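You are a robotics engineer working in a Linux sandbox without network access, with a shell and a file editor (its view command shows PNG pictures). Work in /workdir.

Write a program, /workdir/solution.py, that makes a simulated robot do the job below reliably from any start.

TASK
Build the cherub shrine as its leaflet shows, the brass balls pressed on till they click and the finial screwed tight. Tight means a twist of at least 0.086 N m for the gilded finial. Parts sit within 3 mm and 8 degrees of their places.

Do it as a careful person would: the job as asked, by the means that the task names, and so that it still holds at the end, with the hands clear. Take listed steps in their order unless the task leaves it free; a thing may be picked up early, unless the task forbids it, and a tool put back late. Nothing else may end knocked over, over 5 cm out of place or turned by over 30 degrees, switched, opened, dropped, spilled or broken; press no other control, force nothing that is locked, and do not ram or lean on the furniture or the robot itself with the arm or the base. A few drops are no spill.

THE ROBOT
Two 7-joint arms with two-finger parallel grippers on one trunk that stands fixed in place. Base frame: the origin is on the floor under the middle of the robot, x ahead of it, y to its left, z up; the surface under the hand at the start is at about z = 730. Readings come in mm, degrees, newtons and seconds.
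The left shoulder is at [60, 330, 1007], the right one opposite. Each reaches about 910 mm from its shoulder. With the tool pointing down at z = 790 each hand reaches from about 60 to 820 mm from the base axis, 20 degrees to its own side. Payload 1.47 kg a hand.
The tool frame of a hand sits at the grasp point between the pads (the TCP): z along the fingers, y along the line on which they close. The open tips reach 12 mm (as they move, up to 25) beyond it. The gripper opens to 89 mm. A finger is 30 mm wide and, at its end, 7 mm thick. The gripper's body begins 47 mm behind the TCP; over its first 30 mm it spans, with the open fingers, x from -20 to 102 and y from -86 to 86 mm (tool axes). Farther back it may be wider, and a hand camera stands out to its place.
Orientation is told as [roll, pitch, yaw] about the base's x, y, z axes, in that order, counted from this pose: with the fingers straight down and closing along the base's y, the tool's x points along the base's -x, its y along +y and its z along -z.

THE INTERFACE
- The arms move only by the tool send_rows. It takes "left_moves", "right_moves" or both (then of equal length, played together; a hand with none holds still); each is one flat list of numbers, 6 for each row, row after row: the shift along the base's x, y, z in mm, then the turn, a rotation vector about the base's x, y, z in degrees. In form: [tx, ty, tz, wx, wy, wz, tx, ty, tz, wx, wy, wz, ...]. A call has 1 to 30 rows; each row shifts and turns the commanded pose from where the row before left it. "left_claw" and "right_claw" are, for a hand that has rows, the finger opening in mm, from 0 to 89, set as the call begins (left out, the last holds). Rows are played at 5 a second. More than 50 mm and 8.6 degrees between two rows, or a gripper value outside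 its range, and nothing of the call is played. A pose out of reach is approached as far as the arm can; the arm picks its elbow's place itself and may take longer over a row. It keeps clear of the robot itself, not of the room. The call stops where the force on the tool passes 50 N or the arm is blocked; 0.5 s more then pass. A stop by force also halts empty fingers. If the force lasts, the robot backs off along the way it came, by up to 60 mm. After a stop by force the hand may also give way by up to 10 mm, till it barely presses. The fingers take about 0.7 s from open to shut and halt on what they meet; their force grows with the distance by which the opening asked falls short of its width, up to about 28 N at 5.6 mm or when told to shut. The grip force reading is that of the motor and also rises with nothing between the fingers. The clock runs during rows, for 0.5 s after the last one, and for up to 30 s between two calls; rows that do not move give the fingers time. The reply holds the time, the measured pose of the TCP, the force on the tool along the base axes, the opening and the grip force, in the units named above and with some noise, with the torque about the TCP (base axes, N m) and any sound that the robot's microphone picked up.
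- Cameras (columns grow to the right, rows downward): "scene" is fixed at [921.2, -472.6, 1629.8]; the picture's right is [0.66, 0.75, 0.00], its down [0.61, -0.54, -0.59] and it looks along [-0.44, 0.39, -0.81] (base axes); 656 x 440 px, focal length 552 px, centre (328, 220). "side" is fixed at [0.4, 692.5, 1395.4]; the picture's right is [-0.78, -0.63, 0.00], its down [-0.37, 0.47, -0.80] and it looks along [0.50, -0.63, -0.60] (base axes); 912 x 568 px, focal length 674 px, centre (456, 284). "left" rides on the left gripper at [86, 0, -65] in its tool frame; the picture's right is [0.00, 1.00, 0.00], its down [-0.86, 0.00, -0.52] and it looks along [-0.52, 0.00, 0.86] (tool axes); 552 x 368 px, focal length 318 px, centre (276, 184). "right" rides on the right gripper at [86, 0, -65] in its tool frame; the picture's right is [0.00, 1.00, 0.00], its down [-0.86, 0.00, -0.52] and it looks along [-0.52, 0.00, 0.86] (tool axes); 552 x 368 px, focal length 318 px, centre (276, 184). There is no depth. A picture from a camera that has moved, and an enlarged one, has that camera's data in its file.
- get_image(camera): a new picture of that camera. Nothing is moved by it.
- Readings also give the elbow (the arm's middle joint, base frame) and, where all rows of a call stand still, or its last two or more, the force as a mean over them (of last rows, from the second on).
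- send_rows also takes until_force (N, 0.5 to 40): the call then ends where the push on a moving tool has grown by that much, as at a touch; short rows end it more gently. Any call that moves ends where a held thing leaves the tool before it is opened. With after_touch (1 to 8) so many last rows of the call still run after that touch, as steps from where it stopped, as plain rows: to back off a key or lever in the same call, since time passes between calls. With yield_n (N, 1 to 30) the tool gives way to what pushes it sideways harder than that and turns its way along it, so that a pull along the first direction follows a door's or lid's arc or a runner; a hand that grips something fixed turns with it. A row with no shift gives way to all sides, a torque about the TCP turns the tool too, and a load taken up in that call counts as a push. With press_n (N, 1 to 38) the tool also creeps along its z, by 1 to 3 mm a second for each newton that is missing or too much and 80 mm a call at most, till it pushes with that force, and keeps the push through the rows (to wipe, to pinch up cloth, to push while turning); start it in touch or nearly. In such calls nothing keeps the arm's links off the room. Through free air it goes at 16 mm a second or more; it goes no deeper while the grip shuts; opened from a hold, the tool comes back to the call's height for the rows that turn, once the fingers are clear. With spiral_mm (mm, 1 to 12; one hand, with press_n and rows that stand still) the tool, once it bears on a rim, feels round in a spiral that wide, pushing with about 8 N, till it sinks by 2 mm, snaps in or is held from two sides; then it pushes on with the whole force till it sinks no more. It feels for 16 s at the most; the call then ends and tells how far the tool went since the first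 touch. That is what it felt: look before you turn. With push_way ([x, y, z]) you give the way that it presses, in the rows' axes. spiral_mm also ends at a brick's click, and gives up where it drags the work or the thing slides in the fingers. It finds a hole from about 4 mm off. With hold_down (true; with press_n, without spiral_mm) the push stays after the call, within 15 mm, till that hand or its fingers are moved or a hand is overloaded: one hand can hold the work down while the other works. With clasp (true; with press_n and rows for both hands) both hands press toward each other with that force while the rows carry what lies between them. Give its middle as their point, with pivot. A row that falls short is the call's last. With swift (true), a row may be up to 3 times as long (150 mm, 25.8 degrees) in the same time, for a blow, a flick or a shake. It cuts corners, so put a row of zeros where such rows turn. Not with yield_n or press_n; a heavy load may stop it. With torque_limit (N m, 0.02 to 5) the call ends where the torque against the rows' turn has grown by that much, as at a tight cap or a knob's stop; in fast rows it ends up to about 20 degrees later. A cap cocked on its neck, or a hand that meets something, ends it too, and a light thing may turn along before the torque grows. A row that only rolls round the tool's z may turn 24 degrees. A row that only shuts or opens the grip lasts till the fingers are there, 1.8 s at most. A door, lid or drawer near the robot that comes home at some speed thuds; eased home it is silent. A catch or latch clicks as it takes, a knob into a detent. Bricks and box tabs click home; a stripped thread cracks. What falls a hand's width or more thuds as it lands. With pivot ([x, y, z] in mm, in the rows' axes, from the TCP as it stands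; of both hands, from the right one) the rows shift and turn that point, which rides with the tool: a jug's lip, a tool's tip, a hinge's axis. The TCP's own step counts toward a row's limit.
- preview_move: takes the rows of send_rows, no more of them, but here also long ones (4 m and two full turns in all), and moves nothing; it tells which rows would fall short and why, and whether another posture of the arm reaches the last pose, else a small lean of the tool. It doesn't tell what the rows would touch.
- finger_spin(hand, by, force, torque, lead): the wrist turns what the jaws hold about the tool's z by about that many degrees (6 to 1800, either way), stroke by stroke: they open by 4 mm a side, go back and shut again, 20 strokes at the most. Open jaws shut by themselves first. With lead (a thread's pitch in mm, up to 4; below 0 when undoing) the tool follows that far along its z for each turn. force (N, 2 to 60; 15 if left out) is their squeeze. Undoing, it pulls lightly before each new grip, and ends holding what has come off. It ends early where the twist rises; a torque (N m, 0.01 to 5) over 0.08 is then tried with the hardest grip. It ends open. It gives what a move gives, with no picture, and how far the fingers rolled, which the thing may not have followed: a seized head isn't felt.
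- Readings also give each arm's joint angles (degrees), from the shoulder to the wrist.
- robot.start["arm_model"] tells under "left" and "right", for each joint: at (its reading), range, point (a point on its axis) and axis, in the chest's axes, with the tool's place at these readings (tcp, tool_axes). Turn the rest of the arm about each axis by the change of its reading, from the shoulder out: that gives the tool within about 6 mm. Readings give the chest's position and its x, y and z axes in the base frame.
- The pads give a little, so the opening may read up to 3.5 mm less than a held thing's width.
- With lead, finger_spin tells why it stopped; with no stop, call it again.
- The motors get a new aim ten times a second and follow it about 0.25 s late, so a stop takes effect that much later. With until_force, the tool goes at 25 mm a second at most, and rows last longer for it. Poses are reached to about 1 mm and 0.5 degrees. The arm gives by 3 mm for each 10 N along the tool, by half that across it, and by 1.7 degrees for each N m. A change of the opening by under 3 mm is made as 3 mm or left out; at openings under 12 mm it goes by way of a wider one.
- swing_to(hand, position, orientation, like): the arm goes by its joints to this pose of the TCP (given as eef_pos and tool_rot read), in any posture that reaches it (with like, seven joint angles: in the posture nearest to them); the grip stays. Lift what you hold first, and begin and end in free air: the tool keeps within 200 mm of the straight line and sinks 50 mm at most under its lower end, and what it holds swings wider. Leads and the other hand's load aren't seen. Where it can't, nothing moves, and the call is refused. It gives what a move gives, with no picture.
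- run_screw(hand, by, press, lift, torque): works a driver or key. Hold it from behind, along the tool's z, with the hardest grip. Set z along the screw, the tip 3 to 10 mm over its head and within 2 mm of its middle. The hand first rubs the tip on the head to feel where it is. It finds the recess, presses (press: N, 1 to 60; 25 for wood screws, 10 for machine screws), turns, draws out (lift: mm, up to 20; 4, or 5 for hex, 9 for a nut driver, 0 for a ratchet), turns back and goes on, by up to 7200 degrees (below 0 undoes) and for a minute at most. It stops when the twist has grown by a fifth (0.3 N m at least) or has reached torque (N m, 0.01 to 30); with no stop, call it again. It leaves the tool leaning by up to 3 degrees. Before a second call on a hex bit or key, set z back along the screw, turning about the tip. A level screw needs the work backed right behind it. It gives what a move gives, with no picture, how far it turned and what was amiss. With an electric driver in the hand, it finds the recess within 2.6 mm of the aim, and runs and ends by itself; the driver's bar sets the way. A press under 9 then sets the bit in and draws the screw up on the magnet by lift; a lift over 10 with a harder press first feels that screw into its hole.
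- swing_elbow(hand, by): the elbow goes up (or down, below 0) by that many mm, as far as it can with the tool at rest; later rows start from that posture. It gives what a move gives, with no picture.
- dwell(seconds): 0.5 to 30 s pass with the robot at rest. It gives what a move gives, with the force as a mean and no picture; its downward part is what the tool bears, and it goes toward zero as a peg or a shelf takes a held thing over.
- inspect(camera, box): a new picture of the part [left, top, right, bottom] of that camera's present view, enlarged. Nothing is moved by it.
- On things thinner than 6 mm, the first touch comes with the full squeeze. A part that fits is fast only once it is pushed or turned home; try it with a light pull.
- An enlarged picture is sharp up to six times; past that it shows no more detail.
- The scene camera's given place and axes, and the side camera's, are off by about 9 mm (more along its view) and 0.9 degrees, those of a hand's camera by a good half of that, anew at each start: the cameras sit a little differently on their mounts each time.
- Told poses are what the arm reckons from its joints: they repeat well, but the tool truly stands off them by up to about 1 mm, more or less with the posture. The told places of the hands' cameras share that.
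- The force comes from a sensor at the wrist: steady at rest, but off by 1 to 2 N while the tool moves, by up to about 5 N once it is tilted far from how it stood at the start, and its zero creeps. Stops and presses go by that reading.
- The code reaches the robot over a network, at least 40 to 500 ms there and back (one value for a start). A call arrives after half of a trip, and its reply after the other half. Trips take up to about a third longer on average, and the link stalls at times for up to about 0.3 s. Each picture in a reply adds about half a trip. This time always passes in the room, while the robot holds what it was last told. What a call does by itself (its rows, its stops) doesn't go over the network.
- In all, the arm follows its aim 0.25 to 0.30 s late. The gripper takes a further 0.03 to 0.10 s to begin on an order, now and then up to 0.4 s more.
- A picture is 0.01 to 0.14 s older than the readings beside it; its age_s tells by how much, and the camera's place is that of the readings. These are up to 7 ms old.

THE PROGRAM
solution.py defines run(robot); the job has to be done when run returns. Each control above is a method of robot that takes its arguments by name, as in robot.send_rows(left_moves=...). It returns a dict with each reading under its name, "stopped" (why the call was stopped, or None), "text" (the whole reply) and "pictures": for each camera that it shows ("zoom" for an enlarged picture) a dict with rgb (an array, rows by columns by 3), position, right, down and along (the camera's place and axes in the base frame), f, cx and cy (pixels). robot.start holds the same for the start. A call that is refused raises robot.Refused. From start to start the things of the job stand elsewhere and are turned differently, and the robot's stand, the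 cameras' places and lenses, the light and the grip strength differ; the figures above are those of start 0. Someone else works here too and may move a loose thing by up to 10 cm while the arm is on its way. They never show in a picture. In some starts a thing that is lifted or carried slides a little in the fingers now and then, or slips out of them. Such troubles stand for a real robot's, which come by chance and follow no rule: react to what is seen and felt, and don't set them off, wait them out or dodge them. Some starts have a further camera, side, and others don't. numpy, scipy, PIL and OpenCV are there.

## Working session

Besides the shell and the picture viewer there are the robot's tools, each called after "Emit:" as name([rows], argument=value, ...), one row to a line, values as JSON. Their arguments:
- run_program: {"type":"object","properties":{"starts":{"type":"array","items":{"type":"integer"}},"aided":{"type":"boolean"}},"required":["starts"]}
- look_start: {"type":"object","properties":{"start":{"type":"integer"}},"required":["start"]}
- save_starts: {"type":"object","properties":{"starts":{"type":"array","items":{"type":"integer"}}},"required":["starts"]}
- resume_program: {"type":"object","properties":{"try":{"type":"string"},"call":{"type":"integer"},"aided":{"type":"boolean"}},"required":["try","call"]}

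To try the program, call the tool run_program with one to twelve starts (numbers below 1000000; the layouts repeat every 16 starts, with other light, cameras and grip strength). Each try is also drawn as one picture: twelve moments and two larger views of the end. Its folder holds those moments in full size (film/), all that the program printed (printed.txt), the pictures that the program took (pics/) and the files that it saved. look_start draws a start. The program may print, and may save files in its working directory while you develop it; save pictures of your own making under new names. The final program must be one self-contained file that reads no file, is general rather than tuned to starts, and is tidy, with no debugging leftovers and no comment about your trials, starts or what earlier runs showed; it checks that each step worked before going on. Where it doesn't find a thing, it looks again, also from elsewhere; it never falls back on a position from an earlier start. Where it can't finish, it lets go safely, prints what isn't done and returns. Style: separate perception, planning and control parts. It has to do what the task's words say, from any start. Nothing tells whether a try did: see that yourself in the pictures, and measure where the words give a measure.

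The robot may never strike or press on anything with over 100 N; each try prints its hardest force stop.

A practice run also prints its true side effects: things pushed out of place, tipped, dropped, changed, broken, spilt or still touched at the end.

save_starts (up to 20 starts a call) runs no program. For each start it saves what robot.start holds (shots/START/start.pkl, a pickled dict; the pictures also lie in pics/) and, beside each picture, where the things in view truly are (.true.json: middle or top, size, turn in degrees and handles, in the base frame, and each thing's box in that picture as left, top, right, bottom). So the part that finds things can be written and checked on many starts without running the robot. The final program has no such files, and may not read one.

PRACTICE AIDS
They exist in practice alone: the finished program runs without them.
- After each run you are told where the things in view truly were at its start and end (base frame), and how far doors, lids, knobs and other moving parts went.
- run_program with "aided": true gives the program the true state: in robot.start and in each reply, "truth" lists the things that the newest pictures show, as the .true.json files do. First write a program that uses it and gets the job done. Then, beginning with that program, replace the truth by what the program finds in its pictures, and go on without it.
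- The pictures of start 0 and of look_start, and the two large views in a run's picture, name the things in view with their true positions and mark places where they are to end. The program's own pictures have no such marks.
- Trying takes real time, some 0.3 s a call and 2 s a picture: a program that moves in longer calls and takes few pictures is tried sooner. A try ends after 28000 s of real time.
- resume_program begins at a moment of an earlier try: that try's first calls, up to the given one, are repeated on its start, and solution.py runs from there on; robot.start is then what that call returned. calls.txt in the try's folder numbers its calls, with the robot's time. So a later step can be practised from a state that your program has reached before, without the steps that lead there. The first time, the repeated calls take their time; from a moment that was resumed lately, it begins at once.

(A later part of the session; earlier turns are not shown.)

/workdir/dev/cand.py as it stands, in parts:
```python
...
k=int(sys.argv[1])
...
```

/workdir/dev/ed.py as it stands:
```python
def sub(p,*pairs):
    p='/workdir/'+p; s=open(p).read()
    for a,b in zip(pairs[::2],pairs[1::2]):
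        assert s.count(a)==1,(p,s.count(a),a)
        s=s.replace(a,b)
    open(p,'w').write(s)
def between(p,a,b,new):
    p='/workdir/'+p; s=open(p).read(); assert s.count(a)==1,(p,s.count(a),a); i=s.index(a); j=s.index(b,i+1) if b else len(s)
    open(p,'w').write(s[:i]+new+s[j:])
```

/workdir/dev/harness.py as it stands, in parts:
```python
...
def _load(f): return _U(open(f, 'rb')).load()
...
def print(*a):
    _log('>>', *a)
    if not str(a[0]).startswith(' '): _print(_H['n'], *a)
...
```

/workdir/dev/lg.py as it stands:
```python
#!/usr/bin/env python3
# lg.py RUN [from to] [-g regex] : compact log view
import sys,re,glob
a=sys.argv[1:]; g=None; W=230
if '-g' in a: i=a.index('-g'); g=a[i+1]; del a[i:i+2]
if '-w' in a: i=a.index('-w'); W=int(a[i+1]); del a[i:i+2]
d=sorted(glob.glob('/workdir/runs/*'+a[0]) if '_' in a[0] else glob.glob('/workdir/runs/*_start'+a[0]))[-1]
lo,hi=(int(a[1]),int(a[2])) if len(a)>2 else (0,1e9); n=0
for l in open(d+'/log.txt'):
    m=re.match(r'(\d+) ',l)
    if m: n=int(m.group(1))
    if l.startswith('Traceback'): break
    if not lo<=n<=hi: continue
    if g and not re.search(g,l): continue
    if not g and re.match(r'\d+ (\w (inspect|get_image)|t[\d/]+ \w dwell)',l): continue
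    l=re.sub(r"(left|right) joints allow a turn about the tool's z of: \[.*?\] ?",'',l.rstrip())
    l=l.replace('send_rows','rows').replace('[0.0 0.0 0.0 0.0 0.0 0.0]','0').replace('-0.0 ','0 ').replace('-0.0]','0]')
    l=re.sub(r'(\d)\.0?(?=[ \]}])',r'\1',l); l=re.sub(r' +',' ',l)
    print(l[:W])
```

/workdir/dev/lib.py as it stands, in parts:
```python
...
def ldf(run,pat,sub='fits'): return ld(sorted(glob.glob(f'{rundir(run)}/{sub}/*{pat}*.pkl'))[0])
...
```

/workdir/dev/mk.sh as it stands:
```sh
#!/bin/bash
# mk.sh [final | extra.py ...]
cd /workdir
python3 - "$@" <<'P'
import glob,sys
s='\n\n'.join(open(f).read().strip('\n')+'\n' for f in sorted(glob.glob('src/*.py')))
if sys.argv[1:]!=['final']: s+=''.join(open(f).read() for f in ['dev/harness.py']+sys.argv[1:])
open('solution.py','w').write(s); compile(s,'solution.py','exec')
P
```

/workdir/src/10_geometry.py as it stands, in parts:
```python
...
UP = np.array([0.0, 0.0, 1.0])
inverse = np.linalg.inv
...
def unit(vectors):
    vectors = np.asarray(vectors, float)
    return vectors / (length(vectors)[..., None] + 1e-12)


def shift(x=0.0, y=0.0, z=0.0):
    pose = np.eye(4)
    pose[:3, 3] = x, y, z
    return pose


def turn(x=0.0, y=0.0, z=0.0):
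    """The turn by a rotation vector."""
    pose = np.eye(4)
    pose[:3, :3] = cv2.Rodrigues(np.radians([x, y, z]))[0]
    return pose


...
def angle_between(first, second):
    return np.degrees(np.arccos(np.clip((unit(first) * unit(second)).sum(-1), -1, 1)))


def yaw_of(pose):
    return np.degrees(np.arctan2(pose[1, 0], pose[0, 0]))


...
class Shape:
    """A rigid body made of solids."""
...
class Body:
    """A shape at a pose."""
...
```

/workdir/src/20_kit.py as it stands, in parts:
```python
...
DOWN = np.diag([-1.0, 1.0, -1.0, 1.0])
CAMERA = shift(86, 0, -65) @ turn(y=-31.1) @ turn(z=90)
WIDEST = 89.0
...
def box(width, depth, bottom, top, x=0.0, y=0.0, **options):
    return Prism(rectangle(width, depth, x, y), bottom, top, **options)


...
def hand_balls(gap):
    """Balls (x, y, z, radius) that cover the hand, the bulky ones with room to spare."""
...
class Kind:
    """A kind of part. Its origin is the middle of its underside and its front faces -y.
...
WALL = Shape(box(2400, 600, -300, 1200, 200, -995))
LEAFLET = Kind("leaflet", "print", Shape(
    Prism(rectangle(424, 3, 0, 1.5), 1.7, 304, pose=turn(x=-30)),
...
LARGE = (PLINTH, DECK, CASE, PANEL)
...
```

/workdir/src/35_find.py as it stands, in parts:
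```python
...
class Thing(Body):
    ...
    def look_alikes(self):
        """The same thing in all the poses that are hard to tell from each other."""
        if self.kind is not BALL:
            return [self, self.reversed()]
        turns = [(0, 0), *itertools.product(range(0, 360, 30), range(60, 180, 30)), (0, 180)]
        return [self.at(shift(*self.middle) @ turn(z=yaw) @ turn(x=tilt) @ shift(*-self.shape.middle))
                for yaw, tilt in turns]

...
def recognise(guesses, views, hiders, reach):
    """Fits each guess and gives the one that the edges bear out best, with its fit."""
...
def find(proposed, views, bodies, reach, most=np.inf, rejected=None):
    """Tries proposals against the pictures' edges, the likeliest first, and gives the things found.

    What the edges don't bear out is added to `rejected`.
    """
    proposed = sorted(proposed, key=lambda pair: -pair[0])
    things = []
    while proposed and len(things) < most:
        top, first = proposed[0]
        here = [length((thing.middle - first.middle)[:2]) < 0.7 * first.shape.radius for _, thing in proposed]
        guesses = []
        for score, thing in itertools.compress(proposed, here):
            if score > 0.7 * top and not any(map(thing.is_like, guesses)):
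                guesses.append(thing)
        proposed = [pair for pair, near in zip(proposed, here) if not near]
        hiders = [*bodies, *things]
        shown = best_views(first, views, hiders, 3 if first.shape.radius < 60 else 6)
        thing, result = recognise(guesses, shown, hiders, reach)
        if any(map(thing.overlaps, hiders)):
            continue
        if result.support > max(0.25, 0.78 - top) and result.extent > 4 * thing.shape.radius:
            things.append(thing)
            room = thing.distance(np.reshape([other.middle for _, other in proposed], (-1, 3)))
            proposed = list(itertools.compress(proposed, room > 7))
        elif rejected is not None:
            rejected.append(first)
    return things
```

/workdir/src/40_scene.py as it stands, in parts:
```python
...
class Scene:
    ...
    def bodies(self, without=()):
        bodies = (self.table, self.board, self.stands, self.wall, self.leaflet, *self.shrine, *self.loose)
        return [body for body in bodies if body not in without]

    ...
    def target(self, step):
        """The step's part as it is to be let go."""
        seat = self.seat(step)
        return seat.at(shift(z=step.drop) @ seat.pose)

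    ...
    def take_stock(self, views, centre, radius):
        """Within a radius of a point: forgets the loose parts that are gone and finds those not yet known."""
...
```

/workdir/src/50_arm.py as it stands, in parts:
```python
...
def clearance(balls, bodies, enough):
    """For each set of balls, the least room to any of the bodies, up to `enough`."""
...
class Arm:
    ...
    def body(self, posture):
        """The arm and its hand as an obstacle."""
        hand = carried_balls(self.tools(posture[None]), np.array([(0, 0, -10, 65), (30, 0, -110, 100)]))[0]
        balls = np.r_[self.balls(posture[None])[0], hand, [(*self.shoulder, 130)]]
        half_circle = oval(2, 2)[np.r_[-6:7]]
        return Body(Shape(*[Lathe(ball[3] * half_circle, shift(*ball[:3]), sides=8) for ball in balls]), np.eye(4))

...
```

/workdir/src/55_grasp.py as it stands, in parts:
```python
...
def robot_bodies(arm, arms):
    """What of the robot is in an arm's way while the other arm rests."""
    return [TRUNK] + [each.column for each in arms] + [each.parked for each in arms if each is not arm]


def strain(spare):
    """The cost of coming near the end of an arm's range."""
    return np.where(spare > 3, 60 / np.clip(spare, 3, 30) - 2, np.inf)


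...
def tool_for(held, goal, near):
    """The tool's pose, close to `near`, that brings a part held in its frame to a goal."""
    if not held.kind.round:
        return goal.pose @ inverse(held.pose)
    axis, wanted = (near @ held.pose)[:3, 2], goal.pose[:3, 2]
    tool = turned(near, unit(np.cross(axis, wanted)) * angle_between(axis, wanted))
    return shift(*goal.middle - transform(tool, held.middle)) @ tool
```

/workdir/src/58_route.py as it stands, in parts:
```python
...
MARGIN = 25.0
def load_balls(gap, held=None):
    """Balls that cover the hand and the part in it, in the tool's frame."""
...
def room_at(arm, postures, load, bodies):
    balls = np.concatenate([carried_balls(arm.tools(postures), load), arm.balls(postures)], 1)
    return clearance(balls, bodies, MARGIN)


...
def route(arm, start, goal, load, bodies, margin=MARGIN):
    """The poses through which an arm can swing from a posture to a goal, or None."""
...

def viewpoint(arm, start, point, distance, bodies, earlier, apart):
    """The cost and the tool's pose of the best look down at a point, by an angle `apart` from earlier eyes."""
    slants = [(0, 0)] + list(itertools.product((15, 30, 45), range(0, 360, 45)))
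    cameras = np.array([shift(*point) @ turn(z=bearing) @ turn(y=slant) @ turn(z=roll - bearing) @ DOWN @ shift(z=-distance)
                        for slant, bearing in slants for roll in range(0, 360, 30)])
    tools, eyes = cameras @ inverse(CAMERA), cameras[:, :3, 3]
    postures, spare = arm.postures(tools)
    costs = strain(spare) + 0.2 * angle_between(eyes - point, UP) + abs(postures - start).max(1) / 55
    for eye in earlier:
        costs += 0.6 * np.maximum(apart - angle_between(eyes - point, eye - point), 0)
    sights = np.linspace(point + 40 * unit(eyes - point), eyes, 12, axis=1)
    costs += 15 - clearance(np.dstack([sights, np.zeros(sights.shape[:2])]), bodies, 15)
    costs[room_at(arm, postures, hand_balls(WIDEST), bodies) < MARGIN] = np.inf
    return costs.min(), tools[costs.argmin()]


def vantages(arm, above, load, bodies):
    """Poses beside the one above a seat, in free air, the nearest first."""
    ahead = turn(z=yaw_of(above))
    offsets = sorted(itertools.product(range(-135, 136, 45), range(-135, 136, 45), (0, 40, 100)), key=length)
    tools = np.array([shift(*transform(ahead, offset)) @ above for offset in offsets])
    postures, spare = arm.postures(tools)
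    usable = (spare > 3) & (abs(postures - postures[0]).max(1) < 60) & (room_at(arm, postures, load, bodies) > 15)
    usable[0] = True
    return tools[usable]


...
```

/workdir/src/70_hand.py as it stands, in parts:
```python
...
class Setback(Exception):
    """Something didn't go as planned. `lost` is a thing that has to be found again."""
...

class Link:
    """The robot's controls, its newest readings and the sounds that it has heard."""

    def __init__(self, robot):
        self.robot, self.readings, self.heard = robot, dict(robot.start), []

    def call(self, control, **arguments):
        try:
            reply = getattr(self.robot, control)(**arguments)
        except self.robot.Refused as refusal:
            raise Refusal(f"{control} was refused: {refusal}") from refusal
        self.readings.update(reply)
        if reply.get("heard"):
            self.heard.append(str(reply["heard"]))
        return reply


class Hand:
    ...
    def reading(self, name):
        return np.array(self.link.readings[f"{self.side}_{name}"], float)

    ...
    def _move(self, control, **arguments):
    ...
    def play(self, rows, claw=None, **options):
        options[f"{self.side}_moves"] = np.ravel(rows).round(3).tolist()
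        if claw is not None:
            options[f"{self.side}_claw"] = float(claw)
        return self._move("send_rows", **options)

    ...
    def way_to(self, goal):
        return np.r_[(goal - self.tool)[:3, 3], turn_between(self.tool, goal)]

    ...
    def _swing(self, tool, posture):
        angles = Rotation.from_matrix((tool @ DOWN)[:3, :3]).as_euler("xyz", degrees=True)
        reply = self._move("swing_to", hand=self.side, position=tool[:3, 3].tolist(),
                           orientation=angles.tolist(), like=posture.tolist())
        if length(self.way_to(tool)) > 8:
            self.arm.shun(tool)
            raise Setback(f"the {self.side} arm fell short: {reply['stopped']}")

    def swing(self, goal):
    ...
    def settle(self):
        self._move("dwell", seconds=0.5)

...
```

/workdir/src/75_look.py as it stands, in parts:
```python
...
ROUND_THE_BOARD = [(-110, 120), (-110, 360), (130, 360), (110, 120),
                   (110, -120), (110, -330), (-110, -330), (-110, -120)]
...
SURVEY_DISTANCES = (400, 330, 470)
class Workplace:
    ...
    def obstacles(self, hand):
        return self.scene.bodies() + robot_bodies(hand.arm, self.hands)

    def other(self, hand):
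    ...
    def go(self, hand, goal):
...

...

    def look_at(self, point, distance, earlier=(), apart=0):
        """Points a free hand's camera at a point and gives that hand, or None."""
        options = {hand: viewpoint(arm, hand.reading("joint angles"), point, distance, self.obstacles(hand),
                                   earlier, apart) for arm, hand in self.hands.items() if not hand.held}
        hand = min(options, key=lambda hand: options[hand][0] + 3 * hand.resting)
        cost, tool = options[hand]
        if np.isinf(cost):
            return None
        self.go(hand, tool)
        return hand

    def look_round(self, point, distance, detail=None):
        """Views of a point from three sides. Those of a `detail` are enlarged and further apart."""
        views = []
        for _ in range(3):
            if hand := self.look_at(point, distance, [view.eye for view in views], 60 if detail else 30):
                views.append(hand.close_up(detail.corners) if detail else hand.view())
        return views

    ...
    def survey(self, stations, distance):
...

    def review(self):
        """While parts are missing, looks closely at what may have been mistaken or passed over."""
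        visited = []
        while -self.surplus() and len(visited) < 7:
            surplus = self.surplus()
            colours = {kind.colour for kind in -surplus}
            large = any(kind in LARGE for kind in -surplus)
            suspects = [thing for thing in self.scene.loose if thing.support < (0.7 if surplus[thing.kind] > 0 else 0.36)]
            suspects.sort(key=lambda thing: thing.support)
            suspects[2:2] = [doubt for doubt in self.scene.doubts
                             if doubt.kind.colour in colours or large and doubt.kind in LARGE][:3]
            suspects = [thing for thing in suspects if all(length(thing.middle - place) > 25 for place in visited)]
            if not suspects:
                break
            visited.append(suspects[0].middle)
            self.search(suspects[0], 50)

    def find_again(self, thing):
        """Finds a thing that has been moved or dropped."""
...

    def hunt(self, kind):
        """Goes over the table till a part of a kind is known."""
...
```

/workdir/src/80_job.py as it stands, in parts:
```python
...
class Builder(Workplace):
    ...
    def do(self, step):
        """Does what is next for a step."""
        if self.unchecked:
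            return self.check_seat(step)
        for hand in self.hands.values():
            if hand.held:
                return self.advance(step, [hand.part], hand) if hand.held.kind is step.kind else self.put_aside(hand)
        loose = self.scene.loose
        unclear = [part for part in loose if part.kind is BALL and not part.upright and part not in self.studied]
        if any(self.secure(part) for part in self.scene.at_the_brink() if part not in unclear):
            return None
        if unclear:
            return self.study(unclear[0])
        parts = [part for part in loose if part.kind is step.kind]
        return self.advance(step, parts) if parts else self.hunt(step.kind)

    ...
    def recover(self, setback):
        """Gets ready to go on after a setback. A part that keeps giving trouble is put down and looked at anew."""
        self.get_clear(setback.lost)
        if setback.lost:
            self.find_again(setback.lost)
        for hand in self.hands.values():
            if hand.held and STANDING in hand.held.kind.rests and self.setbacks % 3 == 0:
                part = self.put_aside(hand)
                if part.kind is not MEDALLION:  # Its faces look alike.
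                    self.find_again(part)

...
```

View /tmp/s.png

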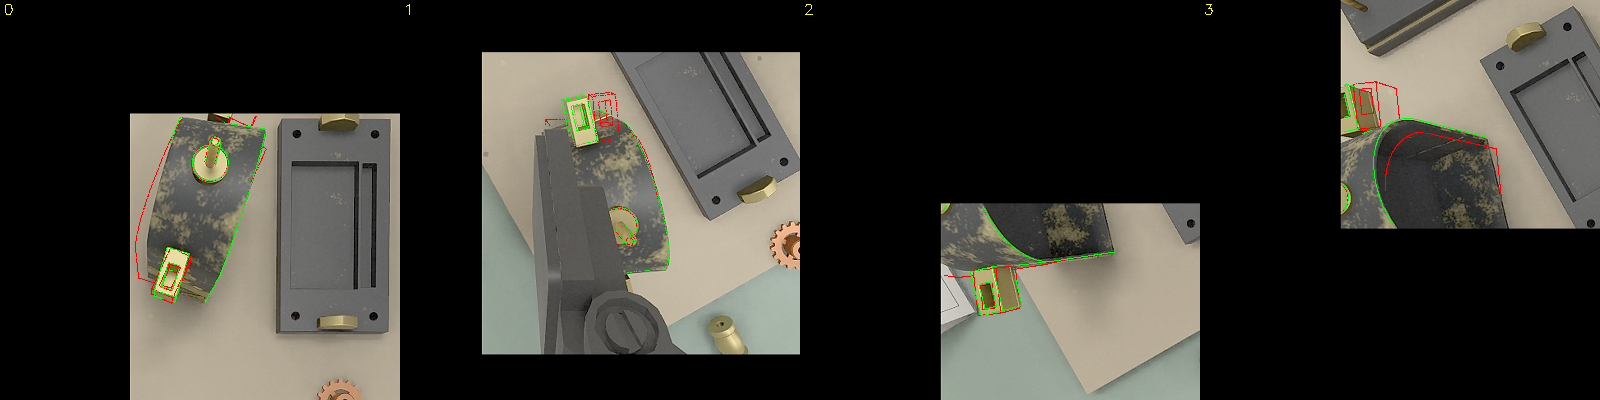

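```bash
cd /workdir/dev; cat > /tmp/e.py <<'E'
from ed import *
sub('src/35_find.py','''        thing, result = recognise(guesses, shown, hiders, reach)
''','''        thing, result = recognise(guesses, shown, hiders, reach)
        if thing.kind in LARGE:
            thing, result = recognise(thing.look_alikes(), shown, hiders, 1.5 * reach)
''')
sub('src/20_kit.py','''LEAFLET = Kind(''','''HEADROOM = Shape(box(1200, 1800, -300, 150, 300, -100))
LEAFLET = Kind(''')
between('src/58_route.py','def viewpoint(','def vantages(','''def viewpoint(arm, start, point, distance, bodies, earlier, apart):
    """The cost and the tool's pose of the best look down at a point, by an angle `apart` from earlier eyes."""
    slants = [(0, 0)] + list(itertools.product((15, 30, 45), range(0, 360, 45)))
    turns = [turn(z=bearing) @ turn(y=slant) @ turn(z=roll - bearing)
             for slant, bearing in slants for roll in range(0, 360, 30)]
    cameras = shift(*point) @ turns @ DOWN @ shift(z=-distance)
    tools, eyes = cameras @ inverse(CAMERA), cameras[:, :3, 3]
    postures, spare = arm.postures(tools)
    costs = strain(spare) + 0.2 * angle_between(eyes - point, UP) + abs(postures - start).max(1) / 55
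    for eye in earlier:
        costs += 0.6 * np.maximum(apart - angle_between(eyes - point, eye - point), 0)
    sights = np.linspace(point + 40 * unit(eyes - point), eyes, 12, axis=1)
    solid = [body for body in bodies if body.shape is not HEADROOM]
    costs += 15 - clearance(np.dstack([sights, np.zeros(sights.shape[:2])]), solid, 15)
    costs[room_at(arm, postures, hand_balls(WIDEST), bodies) < MARGIN] = np.inf
    return costs.min(), tools[costs.argmin()]


''')
between('src/75_look.py','    def look_at(','    def look_round(','''    def look_at(self, point, distance, earlier=(), apart=0):
        """Points a free hand's camera at a point, from further off if need be, and gives that hand or None."""
        free = [hand for hand in self.hands.values() if not hand.held]
        for further in (0, 60, 130):
            options = [viewpoint(hand.arm, hand.reading("joint angles"), point, distance + further,
                                 self.obstacles(hand), earlier, apart) for hand in free]
            hand, (cost, tool) = min(zip(free, options), key=lambda pair: pair[1][0] + 3 * pair[0].resting)
            if np.isfinite(cost):
                self.go(hand, tool)
                return hand
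        return None

''')
sub('src/75_look.py','''        return self.scene.bodies() + robot_bodies(hand.arm, self.hands)
''','''        """What is in a hand's way. While a large part is missing, that could stand anywhere."""
        unknown = [Body(HEADROOM, self.scene.board.pose)] if self.missing(LARGE) else []
        return self.scene.bodies() + unknown + robot_bodies(hand.arm, self.hands)
''','''    def review(self):''','''    def missing(self, kinds):
        surplus = self.surplus()
        return [kind for kind in kinds if surplus[kind] < 0]

    def review(self):''','''            large = any(kind in LARGE for kind in -surplus)
''','''            large = self.missing(LARGE)
''')
sub('src/80_job.py','''        loose = self.scene.loose
''','''        for kind in self.missing(LARGE):
            return self.hunt(kind)
        loose = self.scene.loose
''','''        if setback.lost:
            self.find_again(setback.lost)
''','''        if setback.lost:
            self.find_again(setback.lost)
        elif isinstance(setback, Bump):
            self.survey(ROUND_THE_BOARD, SURVEY_DISTANCES[0])
''')
sub('src/70_hand.py','''class Link:''','''class Bump(Setback):
    """An arm has met something that wasn't known to be there."""


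class Link:''','''            raise Setback(f"the {self.side} arm fell short: {reply['stopped']}")
''','''            raise Bump(f"the {self.side} arm was held up on its way")
''','''        reply = self._move("swing_to", hand=self.side, position=tool[:3, 3].tolist(),
                           orientation=angles.tolist(), like=posture.tolist())
''','''        self._move("swing_to", hand=self.side, position=tool[:3, 3].tolist(), orientation=angles.tolist(),
                   like=posture.tolist())
''')
E
python3 - < /tmp/e.py
cat > /tmp/x.py <<'E'
from lib import *
import lib
sc,v,c,r=ldf('042_start70','0067_stock','ck')
t=time.time(); sc.take_stock(v,c,r); print(time.time()-t,{k.name:n for k,n in sc.surplus().items() if n},[(desc(x),round(yaw_of(x.pose))) for x in sc.shrine+sc.loose if x.kind in LARGE])
b=ldf('042_start70','0068_recover','ck')[0]
print(b.missing(LARGE)[0].name)
for h in b.hands.values():
    for d in (240,300,370):
        c,tool=viewpoint(h.arm,h.reading('joint angles'),np.array([603,220,755.]),d,b.obstacles(h),[],0); print(h.side,d,c,tool[:3,3])
    print(route(h.arm,h.reading('joint angles'),tool,load_balls(15),b.obstacles(h))[:,:3,3])
E
python3 - < /tmp/x.py
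```

```text
14.368773937225342 {} [('plinth [525, -47, 777] up1.0 s0.78', -91), ('cherub panel [613, -348, 807] up1.0 s0.73', -91), ('deck [483, 178, 757] up1.0 s0.77', -91), ('timer case [592, 183, 816] up1.0 s0.70', -108)]
timer case
left 240 inf [603.   260.06 894.92]
left 300 0.12332450414212826 [582.97 254.7  954.92]
left 370 0.2786306463320373 [ 582.97  254.7  1024.92]
[[ 582.97  254.7  1024.92]]
right 240 inf [603.   260.06 894.92]
right 300 1.4011044880269692 [582.97 185.3  954.92]
right 370 1.3500334056268846 [ 582.97  185.3  1024.92]
[[ 582.97  185.3  1024.92]]
```

```bash
cd /workdir/dev; cat pk.py; python3 pk.py case 042_start64 042_start66 042_start68 042_start69 042_start72 042_start65 042_start67 042_start71 042_start73 | cut -c1-170
```

```text
# pk.py RUN kindregex : pecks' foot places (seat frame of the last round), tool poses from the log
from lib import *
import re
def pecks(run,pat):
    out=[];tool=None;ck=None
    for l in open(rundir(run)+'/log.txt'):
        m=re.search(r'-> \[(.*?)\] \[(.*?)\] F\[(.*?)\]',l)
        if m:
            p,r,F=[np.array(x.split(),float) for x in m.groups()]; tool=shift(*p)@turn(z=r[2])@turn(y=r[1])@turn(x=r[0])@DOWN
            t=re.search(r'T\[(.*?)\]',l); T=np.array(t.group(1).split(),float) if t else None; n=l.split()[0]
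        m=re.match(r'CK (\d+) insert',l)
        if m: ck=int(m.group(1))
        if l.startswith('>> peck') and re.search(pat,l): out.append((ck,n,tool,F,T,' IN ' in l))
    return out
if __name__=='__main__':
  for run in sys.argv[2:]:
    P=pecks(run,sys.argv[1]); print(run)
    for i,(ck,n,tool,F,T,ok) in enumerate(P):
        last=next((q[0] for q in P[i:] if q[5]),ck)
        b,h,st,near=ldf(run,'%04d_insert'%last,'ck')
        M=inverse(b.scene.seat(st).pose)@tool@h.held.pose
        R=b.scene.seat(st).pose[:3,:3]
        print(ck,n,'IN ' if ok else 'rim',vec(M)[:3],vec(M)[3:] if not st.kind.round else '','F',F@R,'T',T@R if T is not None else '')
042_start64
406 415 rim [ 4.29 -2.57  9.75] [-1.1  -2.94  0.02] F [-1.12 -0.    0.5 ] T [ 0.01 -0.13  0.  ]
406 425 rim [ 4.51 -1.45  9.75] [-1.1  -2.94  0.02] F [-1.25  0.04  0.7 ] T [-0.   -0.19  0.02]
406 430 rim [ 4.48 -1.58  9.44] [-1.1  -2.84  0.02] F [-1.16  0.53  0.5 ] T [-0.08 -0.15  0.  ]
406 434 rim [ 4.51 -2.47  9.33] [-1.1  -2.74  0.02] F [-1.16  0.31  0.6 ] T [-0.05 -0.13  0.  ]
406 444 rim [ 4.23 -1.58  9.03] [-1.3  -2.53  0.02] F [-1.21  0.17 -0.2 ] T [-0.06 -0.1   0.  ]
455 464 rim [ 5.32 -1.28  9.99] [-0.8  -3.44  0.12] F [-1.25  0.04  0.7 ] T [-0.04 -0.12 -0.01]
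455 474 rim [ 5.7  -1.43  9.76] [-0.8  -3.14  0.32] F [-1.03  0.04  0.6 ] T [-0.   -0.15  0.01]
455 484 rim [ 4.94 -2.68  9.79] [-0.9  -3.34  0.22] F [-1.12 -0.    0.1 ] T [ 0.02 -0.13  0.  ]
455 494 rim [ 5.17 -1.44  9.32] [-0.81 -2.74 -0.27] F [-1.34  0.22  0.3 ] T [-0.02 -0.1   0.  ]
455 499 rim [ 3.79 -0.04  9.52] [-0.4  -2.84  0.23] F [-1.48  0.04  0.4 ] T [-0.02 -0.12  0.  ]
510 514 rim [ 4.7  -1.09  9.96] [-0.5  -3.24  0.33] F [-0.9   0.22  0.5 ] T [-0.03 -0.1   0.  ]
510 520 rim [ 5.26 -0.81  9.55] [-0.7  -3.04  0.03] F [-1.21  0.17  0.5 ] T [-0.01 -0.09  0.  ]
510 530 rim [ 5.73 -2.21  9.67] [-0.7  -3.24  0.32] F [-0.9   0.22  0.1 ] T [-0.01 -0.11  0.  ]
510 533 rim [ 6.33 -0.38  9.67] [-0.71 -3.24 -0.18] F [-0.72  0.31  0.1 ] T [-0.03 -0.09  0.  ]
510 540 rim [ 3.61 -1.21  9.66] [-0.51 -3.24  0.03] F [-0.99  0.4   0.6 ] T [-0.05 -0.1   0.  ]
576 581 IN  [ 0.67  0.63 -0.02] [ 0.22 -0.25 -0.06] F [-1.12  0.67  0.6 ] T [-0.06 -0.21  0.  ]
042_start66
291 294 rim [-0.12  0.17  8.74] [-0.14 -0.13  0.37] F [-0.5 -0.8  0.5] T [ 0.12 -0.1   0.01]
291 304 rim [-0.42  0.27  8.84] [-0.14 -0.13  0.47] F [-0.4 -0.7  0.4] T [ 0.12 -0.08  0.01]
291 309 rim [-0.42  0.38  8.64] [-0.04 -0.23  0.47] F [ 0.1 -0.5  0.6] T [ 0.17 -0.11  0.01]
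291 312 rim [1.18 0.27 8.74] [-0.14 -0.13  0.47] F [-0.2 -0.9  0.3] T [ 0.17 -0.08  0.01]
291 322 rim [-0.82  0.07  8.74] [-0.14 -0.13  0.37] F [-0.1 -1.   0.4] T [ 0.2  -0.1   0.01]
333 342 rim [1.17 1.29 8.65] [ 0.36 -0.03 -0.43] F [-0.2 -0.2  0.1] T [ 0.09 -0.11  0.01]
333 348 IN  [ 0.08 -0.02 -0.16] [-0.04 -0.23  0.07] F [-0.5 -0.5  1.2] T 
042_start68
365 367 rim [-0.13 -0.74  9.1 ] [-0.21  0.22 -0.01] F [0.69 0.37 1.  ] T [-0.04  0.07  0.02]
365 370 rim [0.27 0.12 7.5 ] [-0.01 -0.08 -0.01] F [1.1  0.39 0.8 ] T [-0.05  0.2   0.01]
365 376 rim [ 0.98 -0.92  8.7 ] [-0.01 -0.38 -0.01] F [0.88 0.33 0.7 ] T [-0.06  0.04  0.01]
365 379 rim [-0.23  0.37  7.  ] [-0.41  0.32 -0.01] F [1.02 0.51 0.6 ] T [-0.05  0.16  0.01]
365 382 rim [-0.24 -1.06  8.8 ] [-0.11 -0.18 -0.01] F [0.73 0.57 0.3 ] T [-0.06  0.11  0.01]
395 397 rim [-0.73  0.4   7.3 ] [ 0.09  0.22 -0.11] F [0.88 0.33 0.9 ] T [-0.07  0.16  0.01]
395 404 rim [-0.95  0.34  7.6 ] [ 0.09  0.22 -0.11] F [0.9  0.43 0.9 ] T [-0.07  0.19  0.  ]
395 407 IN  [0.66 0.2  0.2 ] [ 0.09  0.02 -0.11] F [0.45 0.72 1.6 ] T 
042_start69
338 346 rim [-1.08 -0.91  8.71] [-0.19  0.26  0.4 ] F [ 0.33 -0.15 -0.8 ] T [0.02 0.05 0.02]
338 349 rim [ 0.38 -0.79  7.81] [-0.29  0.16 -0.1 ] F [ 0.28 -0.46  0.3 ] T [ 0.02 -0.02  0.02]
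338 358 rim [-2.5   0.27  5.61] [-0.19  0.56  0.4 ] F [-0.2  -0.03 -1.3 ] T [-0.01 -0.02  0.01]
338 362 rim [-0.27 -1.13  8.71] [-0.29  0.36 -0.1 ] F [-0.08 -0.12  0.5 ] T [0.03 0.05 0.01]
338 372 rim [0.31 0.01 7.81] [-0.39  0.16 -0.1 ] F [-0.24 -0.35 -0.  ] T [ 0.04 -0.04  0.01]
385 393 rim [0.19 0.22 7.71] [ 0.21 -0.04  0.21] F [ 0.3  -0.56  0.1 ] T [ 0.03 -0.06  0.02]
385 399 rim [-0.35  0.61  9.11] [ 0.31  0.16 -0.29] F [ 0.23 -0.16  0.6 ] T [0.07 0.1  0.01]
385 408 IN  [-1.32 -0.07  0.31] [ 0.11  0.16 -0.3 ] F [ 0.43 -0.13  1.1 ] T [-0.    0.08  0.03]
042_start72
319 327 rim [ 0.76 -0.27  9.01] [-0.37 -0.15 -0.1 ] F [-0.49  0.31  0.6 ] T [-0.04 -0.08 -0.  ]
319 337 rim [1.8  0.63 7.72] [-0.17 -0.65 -0.1 ] F [-0.59  0.41  0.9 ] T [-0.09 -0.14 -0.  ]
319 342 rim [ 0.07 -0.45  9.41] [-0.27 -0.35 -0.1 ] F [-0.7  -0.09  0.9 ] T [-0.09 -0.01  0.01]
319 346 rim [1.8  0.82 8.12] [-0.27 -0.55 -0.1 ] F [-0.3   0.11  0.6 ] T [-0.06 -0.08 -0.  ]
319 350 rim [0.59 0.34 7.22] [-0.37 -0.55 -0.1 ] F [-0.69  0.31  0.7 ] T [-0.03 -0.13  0.01]
363 367 rim [0.68 0.64 7.81] [-0.07 -0.25  0.  ] F [-0.6   0.21  0.8 ] T [-0.07 -0.15 -0.01]
363 371 rim [0.67 0.44 7.81] [-0.07 -0.25  0.  ] F [-0.3   0.11  1.1 ] T [-0.02 -0.13 -0.  ]
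363 375 IN  [-0.26 -0.04 -0.19] [0.23 0.25 0.01] F [-0.4   0.21  1.3 ] T [-0.04 -0.05 -0.  ]
042_start65
293 300 IN  [-0.05  0.09 -0.36] [-0.11 -0.   -0.23] F [0.9 0.  1.2] T 
042_start67
372 375 IN  [0.46 0.66 0.27] [ 0.01 -0.07 -0.15] F [-0.3   0.11  1.4 ] T 
042_start71
476 478 IN  [0.53 0.36 0.29] [-0.04  0.14 -0.2 ] F [ 0.39 -0.12 -0.2 ] T [ 0.05 -0.04  0.02]
042_start73
317 320 IN  [ 0.18 -0.05  0.02] [-0.15  0.04 -0.14] F [ 0.5 -0.1  1.8] T 
```

```bash
cd /workdir/dev; cat > x2.py <<'E'

def _resume(robot):
    b,h,st,near = _load('/workdir/runs/042_start72/ck/0319_insert.pkl')
    home = tool_for(h.held, b.scene.target(st), near)
    h.settle()
    r=h.play(np.zeros((3,6)),press_n=8,spiral_mm=3,push_way=[0,0,-1]); print(r['stopped'], r['time_s'], h.way_to(home), h.reading('force'))
    print([l for l in r['text'].split('\n') if not l.startswith(('left','right','chest'))])
E
./mk.sh dev/x2.py
```

```text
(no output)
```

Emit:
resume_program(try="042_start72", call=327)

```text
start 72: the program ran to its end; ended at 610 s after 2 calls; force stops 0; side effects: shrine case is still touched; picture: runs/043_start72/film.png
truly, at the start (base frame, mm): black plinth middle [472.0, 100.0, 777.0], turned -89.0 degrees; turned leg middle [313.0, 464.0, 757.0], turned 88.0 degrees; turned leg middle [368.0, 147.0, 757.0], turned -175.0 degrees; turned leg middle [274.0, 177.0, 757.0], turned 131.0 degrees; turned leg middle [281.0, 108.0, 757.0], turned 108.0 degrees; black deck middle [424.0, 324.0, 757.0], turned -89.0 degrees; gilded timer case middle [556.0, 434.0, 816.0], turned 31.0 degrees; cherub panel middle [567.0, -199.0, 807.0], turned -89.0 degrees; resin wing middle [559.0, -71.0, 775.0], turned -89.0 degrees; candle cup middle [337.0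, -301.0, 741.0], turned 178.0 degrees; little candle middle [302.0, -35.0, 766.0], turned 171.0 degrees; resin wing middle [489.0, -72.0, 775.0], turned -89.0 degrees; candle cup middle [357.0, -92.0, 753.0], turned -6.0 degrees; little candle middle [334.0, -198.0, 766.0], turned 20.0 degrees; halo cog middle [508.0, 236.0, 748.0], turned -166.0 degrees; oval medallion middle [490.0, -190.0, 764.0], turned -89.0 degrees
truly, at the end (base frame, mm): black plinth middle [470.0, 100.0, 777.0], turned -90.0 degrees; turned leg middle [460.0, 170.0, 777.0], turned -176.0 degrees; turned leg middle [520.0, 170.0, 777.0], turned 131.0 degrees; turned leg middle [520.0, 30.0, 777.0], turned 63.0 degrees; black deck middle [489.0, 99.0, 807.0], turned -90.0 degrees; gilded timer case middle [497.0, 98.0, 870.0], turned -90.0 degrees; cherub panel middle [567.0, -199.0, 807.0], turned -89.0 degrees; resin wing middle [559.0, -71.0, 775.0], turned -89.0 degrees; candle cup middle [337.0, -301.0, 741.0], turned 178.0 degrees; little candle middle [302.0, -35.0, 766.0], turned 171.0 degrees; resin wing middle [489.0, -72.0, 775.0], turned -89.0 degrees; candle cup middle [357.0, -92.0, 753.0], turned -6.0 degrees; little candle middle [334.0, -198.0, 766.0], turned 20.0 degrees; halo cog middle [508.0, 236.0, 748.0], turned -166.0 degrees; oval medallion middle [491.0, -190.0, 764.0], turned -89.0 degrees; brass ball middle [460.0, 30.0, 815.0], turned -91.0 degrees
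2 stopped in row 3 (left hand): it sank and bears again, or is held from two sides; the commanded pose is now the measured one 609.5 [2.21 2.02 0.06 0.94 0.95 0.7 ] [0.  0.7 1.2]
2 ['time_s: 609.5', 'the left tool went since the first touch: [-2.6, -1.3, -8.7]', 'stopped in row 3 (left hand): it sank and bears again, or is held from two sides; the commanded pose is now the measured one']
calls 2 robot s 609.5 real 54 cpu 1
```

```bash
cd /workdir/dev; python3 lg.py 042_start71 200 262 -w 190 | cut -c1-190
```

```text
 FIT 0200_060_fit_held_ball sup 0.58 ext 51 moved [ 0.07 -0.01 0.03 -0.28 -0.07 -0.06]
 FIT 0200_061_follow_host_plinth sup 0.85 ext 1066 moved [-0.01 0.16 0 -0 0 0.01]
CK 200 insert ball
201 t272/365 l rows {moves: 1x[-0.4 -1.3 -4.8 0 -0.2 0.2]} -> [518.8 23.6 841.6] [-0.6 12.2 149.7] F[0.9 0.6 0.8] g18.8
202 t274/378 l rows {until_force: 7 moves: 13x[0 0 -13.4 0 0 0]} -> [519.2 23.5 838.4] [-0.6 12 149.7] F[0.8 -0.3 1.4] g18.8 T[0.04 -0.03 0.03] stopped in row 8 (left hand): TOUCH
203 t276/386 l rows {press_n: 5 push_way: [0 0 -1] yield_n: 1 moves: 5x0} -> [519.3 23.5 838.2] [-0.6 12 149.7] F[-1.7 1.2 5.9] g18.8 T[0.1 0.02 0.04]
>> peck ball rim [-0.9 0.24 -8.51 0.18 0.18 0.25]
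204 t276/391 l rows {moves: 2x[0 0 4 0 0 0]} -> [519.3 23.6 838.6] [-0.6 12 149.7] F[0.8 -0.7 -0.7] g18.8
205 t277/395 l rows {moves: 1x[-0.7 0 2.1 0.2 0.2 0.2]} -> [518 23.2 842.2] [-0.6 11.5 150.2] F[-0.5 0.1 -0.2] g18.8
206 t278/399 l rows {moves: 1x[0.4 0.2 -0.9 0 -0.2 -0.2]} -> [518.7 24.2 840.6] [-0.6 11.5 150.2] F[-0.3 0.1 -0.1] g18.8
207 t280/411 l rows {until_force: 7 moves: 13x[0 0 -12.4 0 0 0]} -> [518.8 23.7 838.4] [-0.6 11.5 150.2] F[0.1 -0.4 0.9] g18.8 T[0.05 -0.01 0.04] stopped in row 9 (left hand): TOUCH
208 t282/419 l rows {press_n: 5 push_way: [0 0 -1] yield_n: 1 moves: 5x0} -> [518.8 23.7 838.2] [-0.7 11.7 150.2] F[0.4 -0.7 3.4] g18.8 T[0.05 -0.02 0.04]
>> peck ball rim [-0.4 0.04 -8.51 -0.06 -0.03 -0.28]
209 t283/425 l rows {moves: 2x[0 0 4 0 0 0]} -> [518.2 24.2 839] [-0.6 11.7 150.2] F[1.1 -1 -0.6] g18.8
210 t284/429 l rows {moves: 1x[0.1 -0.3 1.7 0 -0.1 -0.3]} -> [518.3 24.3 841.4] [-0.6 11.7 149.7] F[-0.6 -0.1 -0.3] g18.8
211 t286/442 l rows {until_force: 7 moves: 13x[0 0 -13.2 0 0 0]} -> [518.2 24.1 838.4] [-0.7 11.7 149.7] F[-0.1 -0.2 0.8] g18.8 T[0.03 -0.03 0.04] stopped in row 9 (left hand): TOUCH
212 t288/450 l rows {press_n: 5 push_way: [0 0 -1] yield_n: 1 moves: 5x0} -> [518.1 24.1 838.3] [-0.7 11.8 149.7] F[0.1 -0.4 2.9] g18.8 T[0.03 -0.09 0.04]
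>> peck ball rim [ 0.3 -0.36 -8.61 -0.01 0.05 0.22]
213 t289/456 l rows {moves: 2x[0 0 4 0 0 0]} -> [517.8 24.3 839.3] [-0.6 11.7 149.7] F[0.7 -0.9 -0.6] g18.8
214 t290/460 l rows {moves: 1x[0.9 -1.4 1.4 0 -0.1 0.2]} -> [517.9 23.9 840.2] [-0.8 11.5 149.7] F[-0.4 2.1 -1.2] g18.8
215 t291/466 l rows {moves: 1x[0.5 -0.6 0.3 -0.1 -0.1 0.1]} -> [518.7 22.7 841.2] [-0.7 12.1 150.2] F[-0.8 0.7 -0.5] g18.8
216 t293/479 l rows {until_force: 7 moves: 13x[0 0 -13 0 0 0]} -> [519.3 22.5 838.5] [-0.7 12.1 150.2] F[-0.5 0.4 1.1] g18.8 T[0 -0.07 0.03] stopped in row 8 (left hand): TOUCH
217 t294/486 l rows {press_n: 5 push_way: [0 0 -1] yield_n: 1 moves: 5x0} -> [519.3 22.6 838.4] [-0.8 12.2 150.2] F[-0.2 0.1 3.2] g18.8 T[0 -0.07 0.03]
>> peck ball rim [-0.9 1.14 -8.71 0.11 0.45 -0.3 ]
218 t296/492 l rows {moves: 2x[0 0 4 0 0 0]} -> [518.9 22.8 839.1] [-0.7 12.1 150.2] F[0.6 -0.5 -0.6] g18.8
219 t296/497 l rows {moves: 1x[0.3 1.4 1.6 0.1 0.3 -0.3]} -> [518.8 24.2 841.5] [-0.7 11.6 149.7] F[-0.7 -0.1 -0.1] g18.8
220 t299/508 l rows {until_force: 7 moves: 13x[0 0 -13.3 0 0 0]} -> [518.6 23.3 838.2] [-0.8 11.6 149.7] F[-0.6 -0.1 0.9] g18.8 T[-0.01 -0.04 0.03] stopped in row 8 (left hand): TOUCH
221 t300/516 l rows {press_n: 5 push_way: [0 0 -1] yield_n: 1 moves: 5x0} -> [518.5 23.3 838.1] [-0.8 11.7 149.7] F[-0.1 -0.6 3.3] g18.8 T[0.01 -0.08 0.03]
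>> peck ball rim [-0.1 0.44 -8.41 -0.14 0.02 0.2 ]
222 t301/521 l rows {moves: 2x[0 0 4 0 0 0]} -> [518.2 24 838.9] [-0.8 11.6 149.7] F[1.1 -1.2 -0.4] g18.8
223 t302/525 l rows {moves: 1x[-0.5 -0.5 1.8 -0.2 -0.1 0.2]} -> [517.8 23.9 841.2] [-0.8 11.6 150.2] F[-0.3 -0.2 0] g18.8
224 t304/537 l rows {until_force: 7 moves: 13x[0 0 -13 0 0 0]} -> [518.2 23.8 838.5] [-0.8 11.6 150.2] F[-0.1 -0.2 1.1] g18.8 T[0.04 0.01 0.03] stopped in row 9 (left hand): TOUCH
225 t306/545 l rows {press_n: 5 push_way: [0 0 -1] yield_n: 1 moves: 5x0} -> [518.2 23.9 838.3] [-0.8 11.8 150.2] F[0.3 -0.5 3.5] g18.8 T[0.04 -0.02 0.04]
>> peck ball rim [ 0.2 -0.16 -8.61 -0.09 0.1 -0.3 ]
226 t307/550 l rows {moves: 2x[0 0 4 0 0 0]} -> [517.6 24 839.3] [-0.8 11.6 150.2] F[0.8 -0.8 -0.6] g18.8
227 t308/556 l rows {moves: 1x[1.9 -1 1.4 -0.2 -0.1 -0.3]} -> [519.1 23.6 841.2] [-0.3 11.4 149.9] F[-1.9 1.7 -0.7] g18.8
228 t309/561 l rows {moves: 1x[0.3 -0.3 -0.3 0.1 -0.3 0.1]} -> [519.7 23.1 841.4] [-0.8 11.9 149.7] F[-1.8 1.3 0.4] g18.8
229 t311/574 l rows {until_force: 7 moves: 13x[0 0 -13.2 0 0 0]} -> [519.9 23.1 838.5] [-0.8 12 149.7] F[-0.5 -0.4 1.2] g18.8 T[0.06 -0.04 0.05] stopped in row 8 (left hand): TOUCH
230 t313/583 l rows {press_n: 5 push_way: [0 0 -1] yield_n: 1 moves: 5x0} -> [519.9 23.1 838.3] [-0.8 12.1 149.7] F[-0.2 -0.5 3.5] g18.8 T[0.05 -0.05 0.04]
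>> peck ball rim [-1.5 0.64 -8.61 0.06 0.36 0.2 ]
231 t314/589 l rows {moves: 2x[0 0 4 0 0 0]} -> [519 23.3 839.4] [-0.7 12 149.7] F[0.5 -0.9 -0.2] g18.8
232 t315/592 l rows {moves: 1x[-0.6 1.3 1.3 0.1 0.2 0.2]} -> [518.6 23.9 841.7] [-0.8 12 149.7] F[-0.3 -0.2 0] g18.8
233 t316/596 l rows {moves: 1x[-0.1 0.4 -0.6 0 0.2 0.1]} -> [519 24 841.2] [-0.8 11.6 150.2] F[0.5 -1.1 0.6] g18.8
234 t317/601 l rows {moves: 1x[-0.4 0.4 -0.3 -0.1 0 -0.2]} -> [518.8 24.3 841.2] [-0.4 12 150.1] F[1.9 -1.3 1.7] g18.8
235 t319/613 l rows {until_force: 7 moves: 13x[0 0 -13 0 0 0]} -> [518.2 24.6 838.4] [-0.5 11.8 150] F[0.2 -0.9 1.9] g18.8 T[-0.02 -0.07 0.04] stopped in row 8 (left hand): TOUCH
236 t321/620 l rows {press_n: 5 push_way: [0 0 -1] yield_n: 1 moves: 5x0} -> [518.2 24.6 838.1] [-0.5 11.8 150] F[-1 0.1 4.3] g18.8 T[0.03 -0.04 0.04]
>> peck ball rim [ 0.2 -0.86 -8.41 0.16 -0.04 -0.03]
237 t322/625 l rows {moves: 2x[0 0 4 0 0 0]} -> [518.2 24.6 838.7] [-0.4 11.7 150] F[0.5 -0.7 -0.7] g18.8
238 t322/629 l rows {moves: 1x[-0.2 -2 2 0.2 -0.2 0]} -> [518.2 24.2 841.8] [-0.5 11.6 150] F[-1.3 2.3 -0.6] g18.8
239 t323/634 l rows {moves: 1x[-0.1 -1 -0.7 0 -0.1 0]} -> [518.1 23 842.7] [-1.1 11.8 149.9] F[-0.8 2.3 1.6] g18.8
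240 t325/642 l rows {until_force: 7 moves: 13x[0 0 -14.5 0 0 0]} -> [517.5 22.8 842.7] [-1.1 11.7 149.9] F[-1 1.1 0.4] g18.8 T[0.02 -0.06 0.03] stopped in row 5 (left hand): TOUCH
241 t326/651 l rows {press_n: 5 push_way: [0 0 -1] yield_n: 1 moves: 5x0} -> [517.5 23.7 838.6] [-1.1 11.8 150] F[1.9 1 -0.4] g18.8 T[0.03 -0.13 0.05]
242 t328/662 l rows {until_force: 7 moves: 11x[0 0 -10.4 0 0 0]} -> [517.7 23.7 838.5] [-1.1 11.8 149.9] F[0.1 0.2 0.9] g18.8 T[0.04 -0.11 0.05] stopped in row 7 (left hand): TOUCH
>> peck ball rim [ 0.7 0.04 -8.81 -0.34 0.25 -0.06]
243 t329/668 l rows {moves: 2x[0 0 4 0 0 0]} -> [517.3 23.4 842.3] [-1 11.8 149.9] F[-0.1 0 -0.3] g18.8
>> Step 6: the ball doesn't go into its seat.
CK 243 recover
244 t331/670 l rows {moves: 5x[0 0 30 0 0 0]} -> [517.3 23.9 872.3] [-1 11.7 149.9] F[-0.7 0.2 -0.4] g18.8
CK 244 do ball
CK 244 seat ball
245 t332/673 l swing_to -> [525.4 19.9 869.3] [0.2 -0.1 150.1] F[-0.7 0.1 -0.3] g18.8
 FIT 0247_062_follow_host_plinth sup 0.36 ext 1067 moved [-0.31 2.14 0 -0 0 -1.01]
 FIT 0247_063_follow_host_plinth sup 0.83 ext 1054 moved [-1.92 0.92 0 0 0 1.06]
 FIT 0248_064_fit_held_ball sup 0.62 ext 53 moved [ 0.07 0.03 0.02 -0.22 -1.2 -0.06]
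 FIT 0248_065_fit_held_ball sup 0.62 ext 52 moved [ 0.1 -0.01 0.02 -0.14 -1.86 -0.03]
 FIT 0248_066_fit_held_ball sup 0.64 ext 53 moved [-2.3 -0.05 2.13 -0.08 2.91 -0 ]
 FIT 0248_067_fit_held_ball sup 0.69 ext 52 moved [-0.14 0.06 0.16 -0.09 0.8 -0.01]
249 t335/678 l rows {moves: 3x[-7.3 3.8 -19.4 -3.2 -7.4 -0.1]} -> [517.5 24.2 848.9] [-0.9 8.1 150] F[-0.6 0 -0.5] g18.8
 FIT 0251_068_fit_held_ball sup 0.70 ext 53 moved [ 0.06 0.05 -0 -0.12 0.05 -0.02]
 FIT 0251_069_follow_host_plinth sup 0.83 ext 1080 moved [ 0.08 -0.1 -0 -0 0 -0.01]
CK 251 insert ball
252 t338/681 l rows {moves: 1x[0 0 -5.7 0.2 0.1 -0.1]} -> [518.4 23.6 844.1] [-0.9 7.7 149.6] F[-0.4 -0.2 -0.2] g18.8
253 t340/694 l rows {until_force: 7 moves: 13x[0 0 -12.9 0 0 0]} -> [518 23.8 838.5] [-0.9 7.6 149.5] F[-0.8 0.2 1.3] g18.8 T[0.02 -0.1 0.03] stopped in row 11 (left hand): TOUCH
254 t342/702 l rows {press_n: 5 push_way: [0 0 -1] yield_n: 1 moves: 5x0} -> [518 23.8 838.4] [-0.9 7.8 149.5] F[-0.8 -0.1 3.6] g18.8 T[0.03 -0.12 0.03]
>> peck ball rim [-0.09 0.06 -5.65 -0.04 -0.2 0.44]
255 t343/707 l rows {moves: 3x[0 0 6.3 0 0 0]} -> [517.5 24.3 841.9] [-0.9 7.6 149.6] F[-0.5 -0.2 -0.7] g18.8
256 t344/709 l rows {moves: 1x[-0.8 0.3 1.8 -0.1 -0.4 0.3]} -> [517 24.8 844] [-1.4 8.2 150] F[-0.7 -0.2 -0.4] g18.8
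257 t347/719 l rows {until_force: 7 moves: 13x[0 0 -12.8 0 0 0]} -> [517.4 24.5 838.5] [-1.3 8.2 150] F[0 -0.2 1.1] g18.8 T[-0.02 -0.05 0.02] stopped in row 11 (left hand): TOUCH
258 t348/727 l rows {press_n: 5 push_way: [0 0 -1] yield_n: 1 moves: 5x0} -> [517.5 24.5 838.4] [-1.3 8.4 150] F[-0.3 -0.2 4.5] g18.8 T[0.04 -0.04 0.03]
>> peck ball rim [ 0.41 -0.64 -5.65 -0.09 0.52 -0.12]
259 t350/733 l rows {moves: 3x[0 0 6.3 0 0 0]} -> [517 24.7 841.4] [-1.3 8.2 150] F[-0.4 0.2 -0.6] g18.8
260 t351/735 l rows {moves: 1x[0.8 0.3 2.3 -0.2 0.3 -0.1]} -> [517.3 25.2 843.6] [-0.8 8.1 150.1] F[-0.6 -0.1 -0.4] g18.8
261 t353/746 l rows {until_force: 7 moves: 13x[0 0 -12.3 0 0 0]} -> [517.6 24.7 838.6] [-0.8 8.1 150.1] F[-0.7 0.4 0.7] g18.8 T[-0.02 -0.05 0.02] stopped in row 11 (left hand): TOUCH
262 t355/754 l rows {press_n: 5 push_way: [0 0 -1] yield_n: 1 moves: 5x0} -> [517.5 24.6 838.4] [-0.9 8.3 150] F[-0.9 0.4 4.5] g18.8 T[0.01 -0.04 0.03]
>> peck ball rim [ 0.41 -0.74 -5.65 0.21 0.24 -0.06]
```

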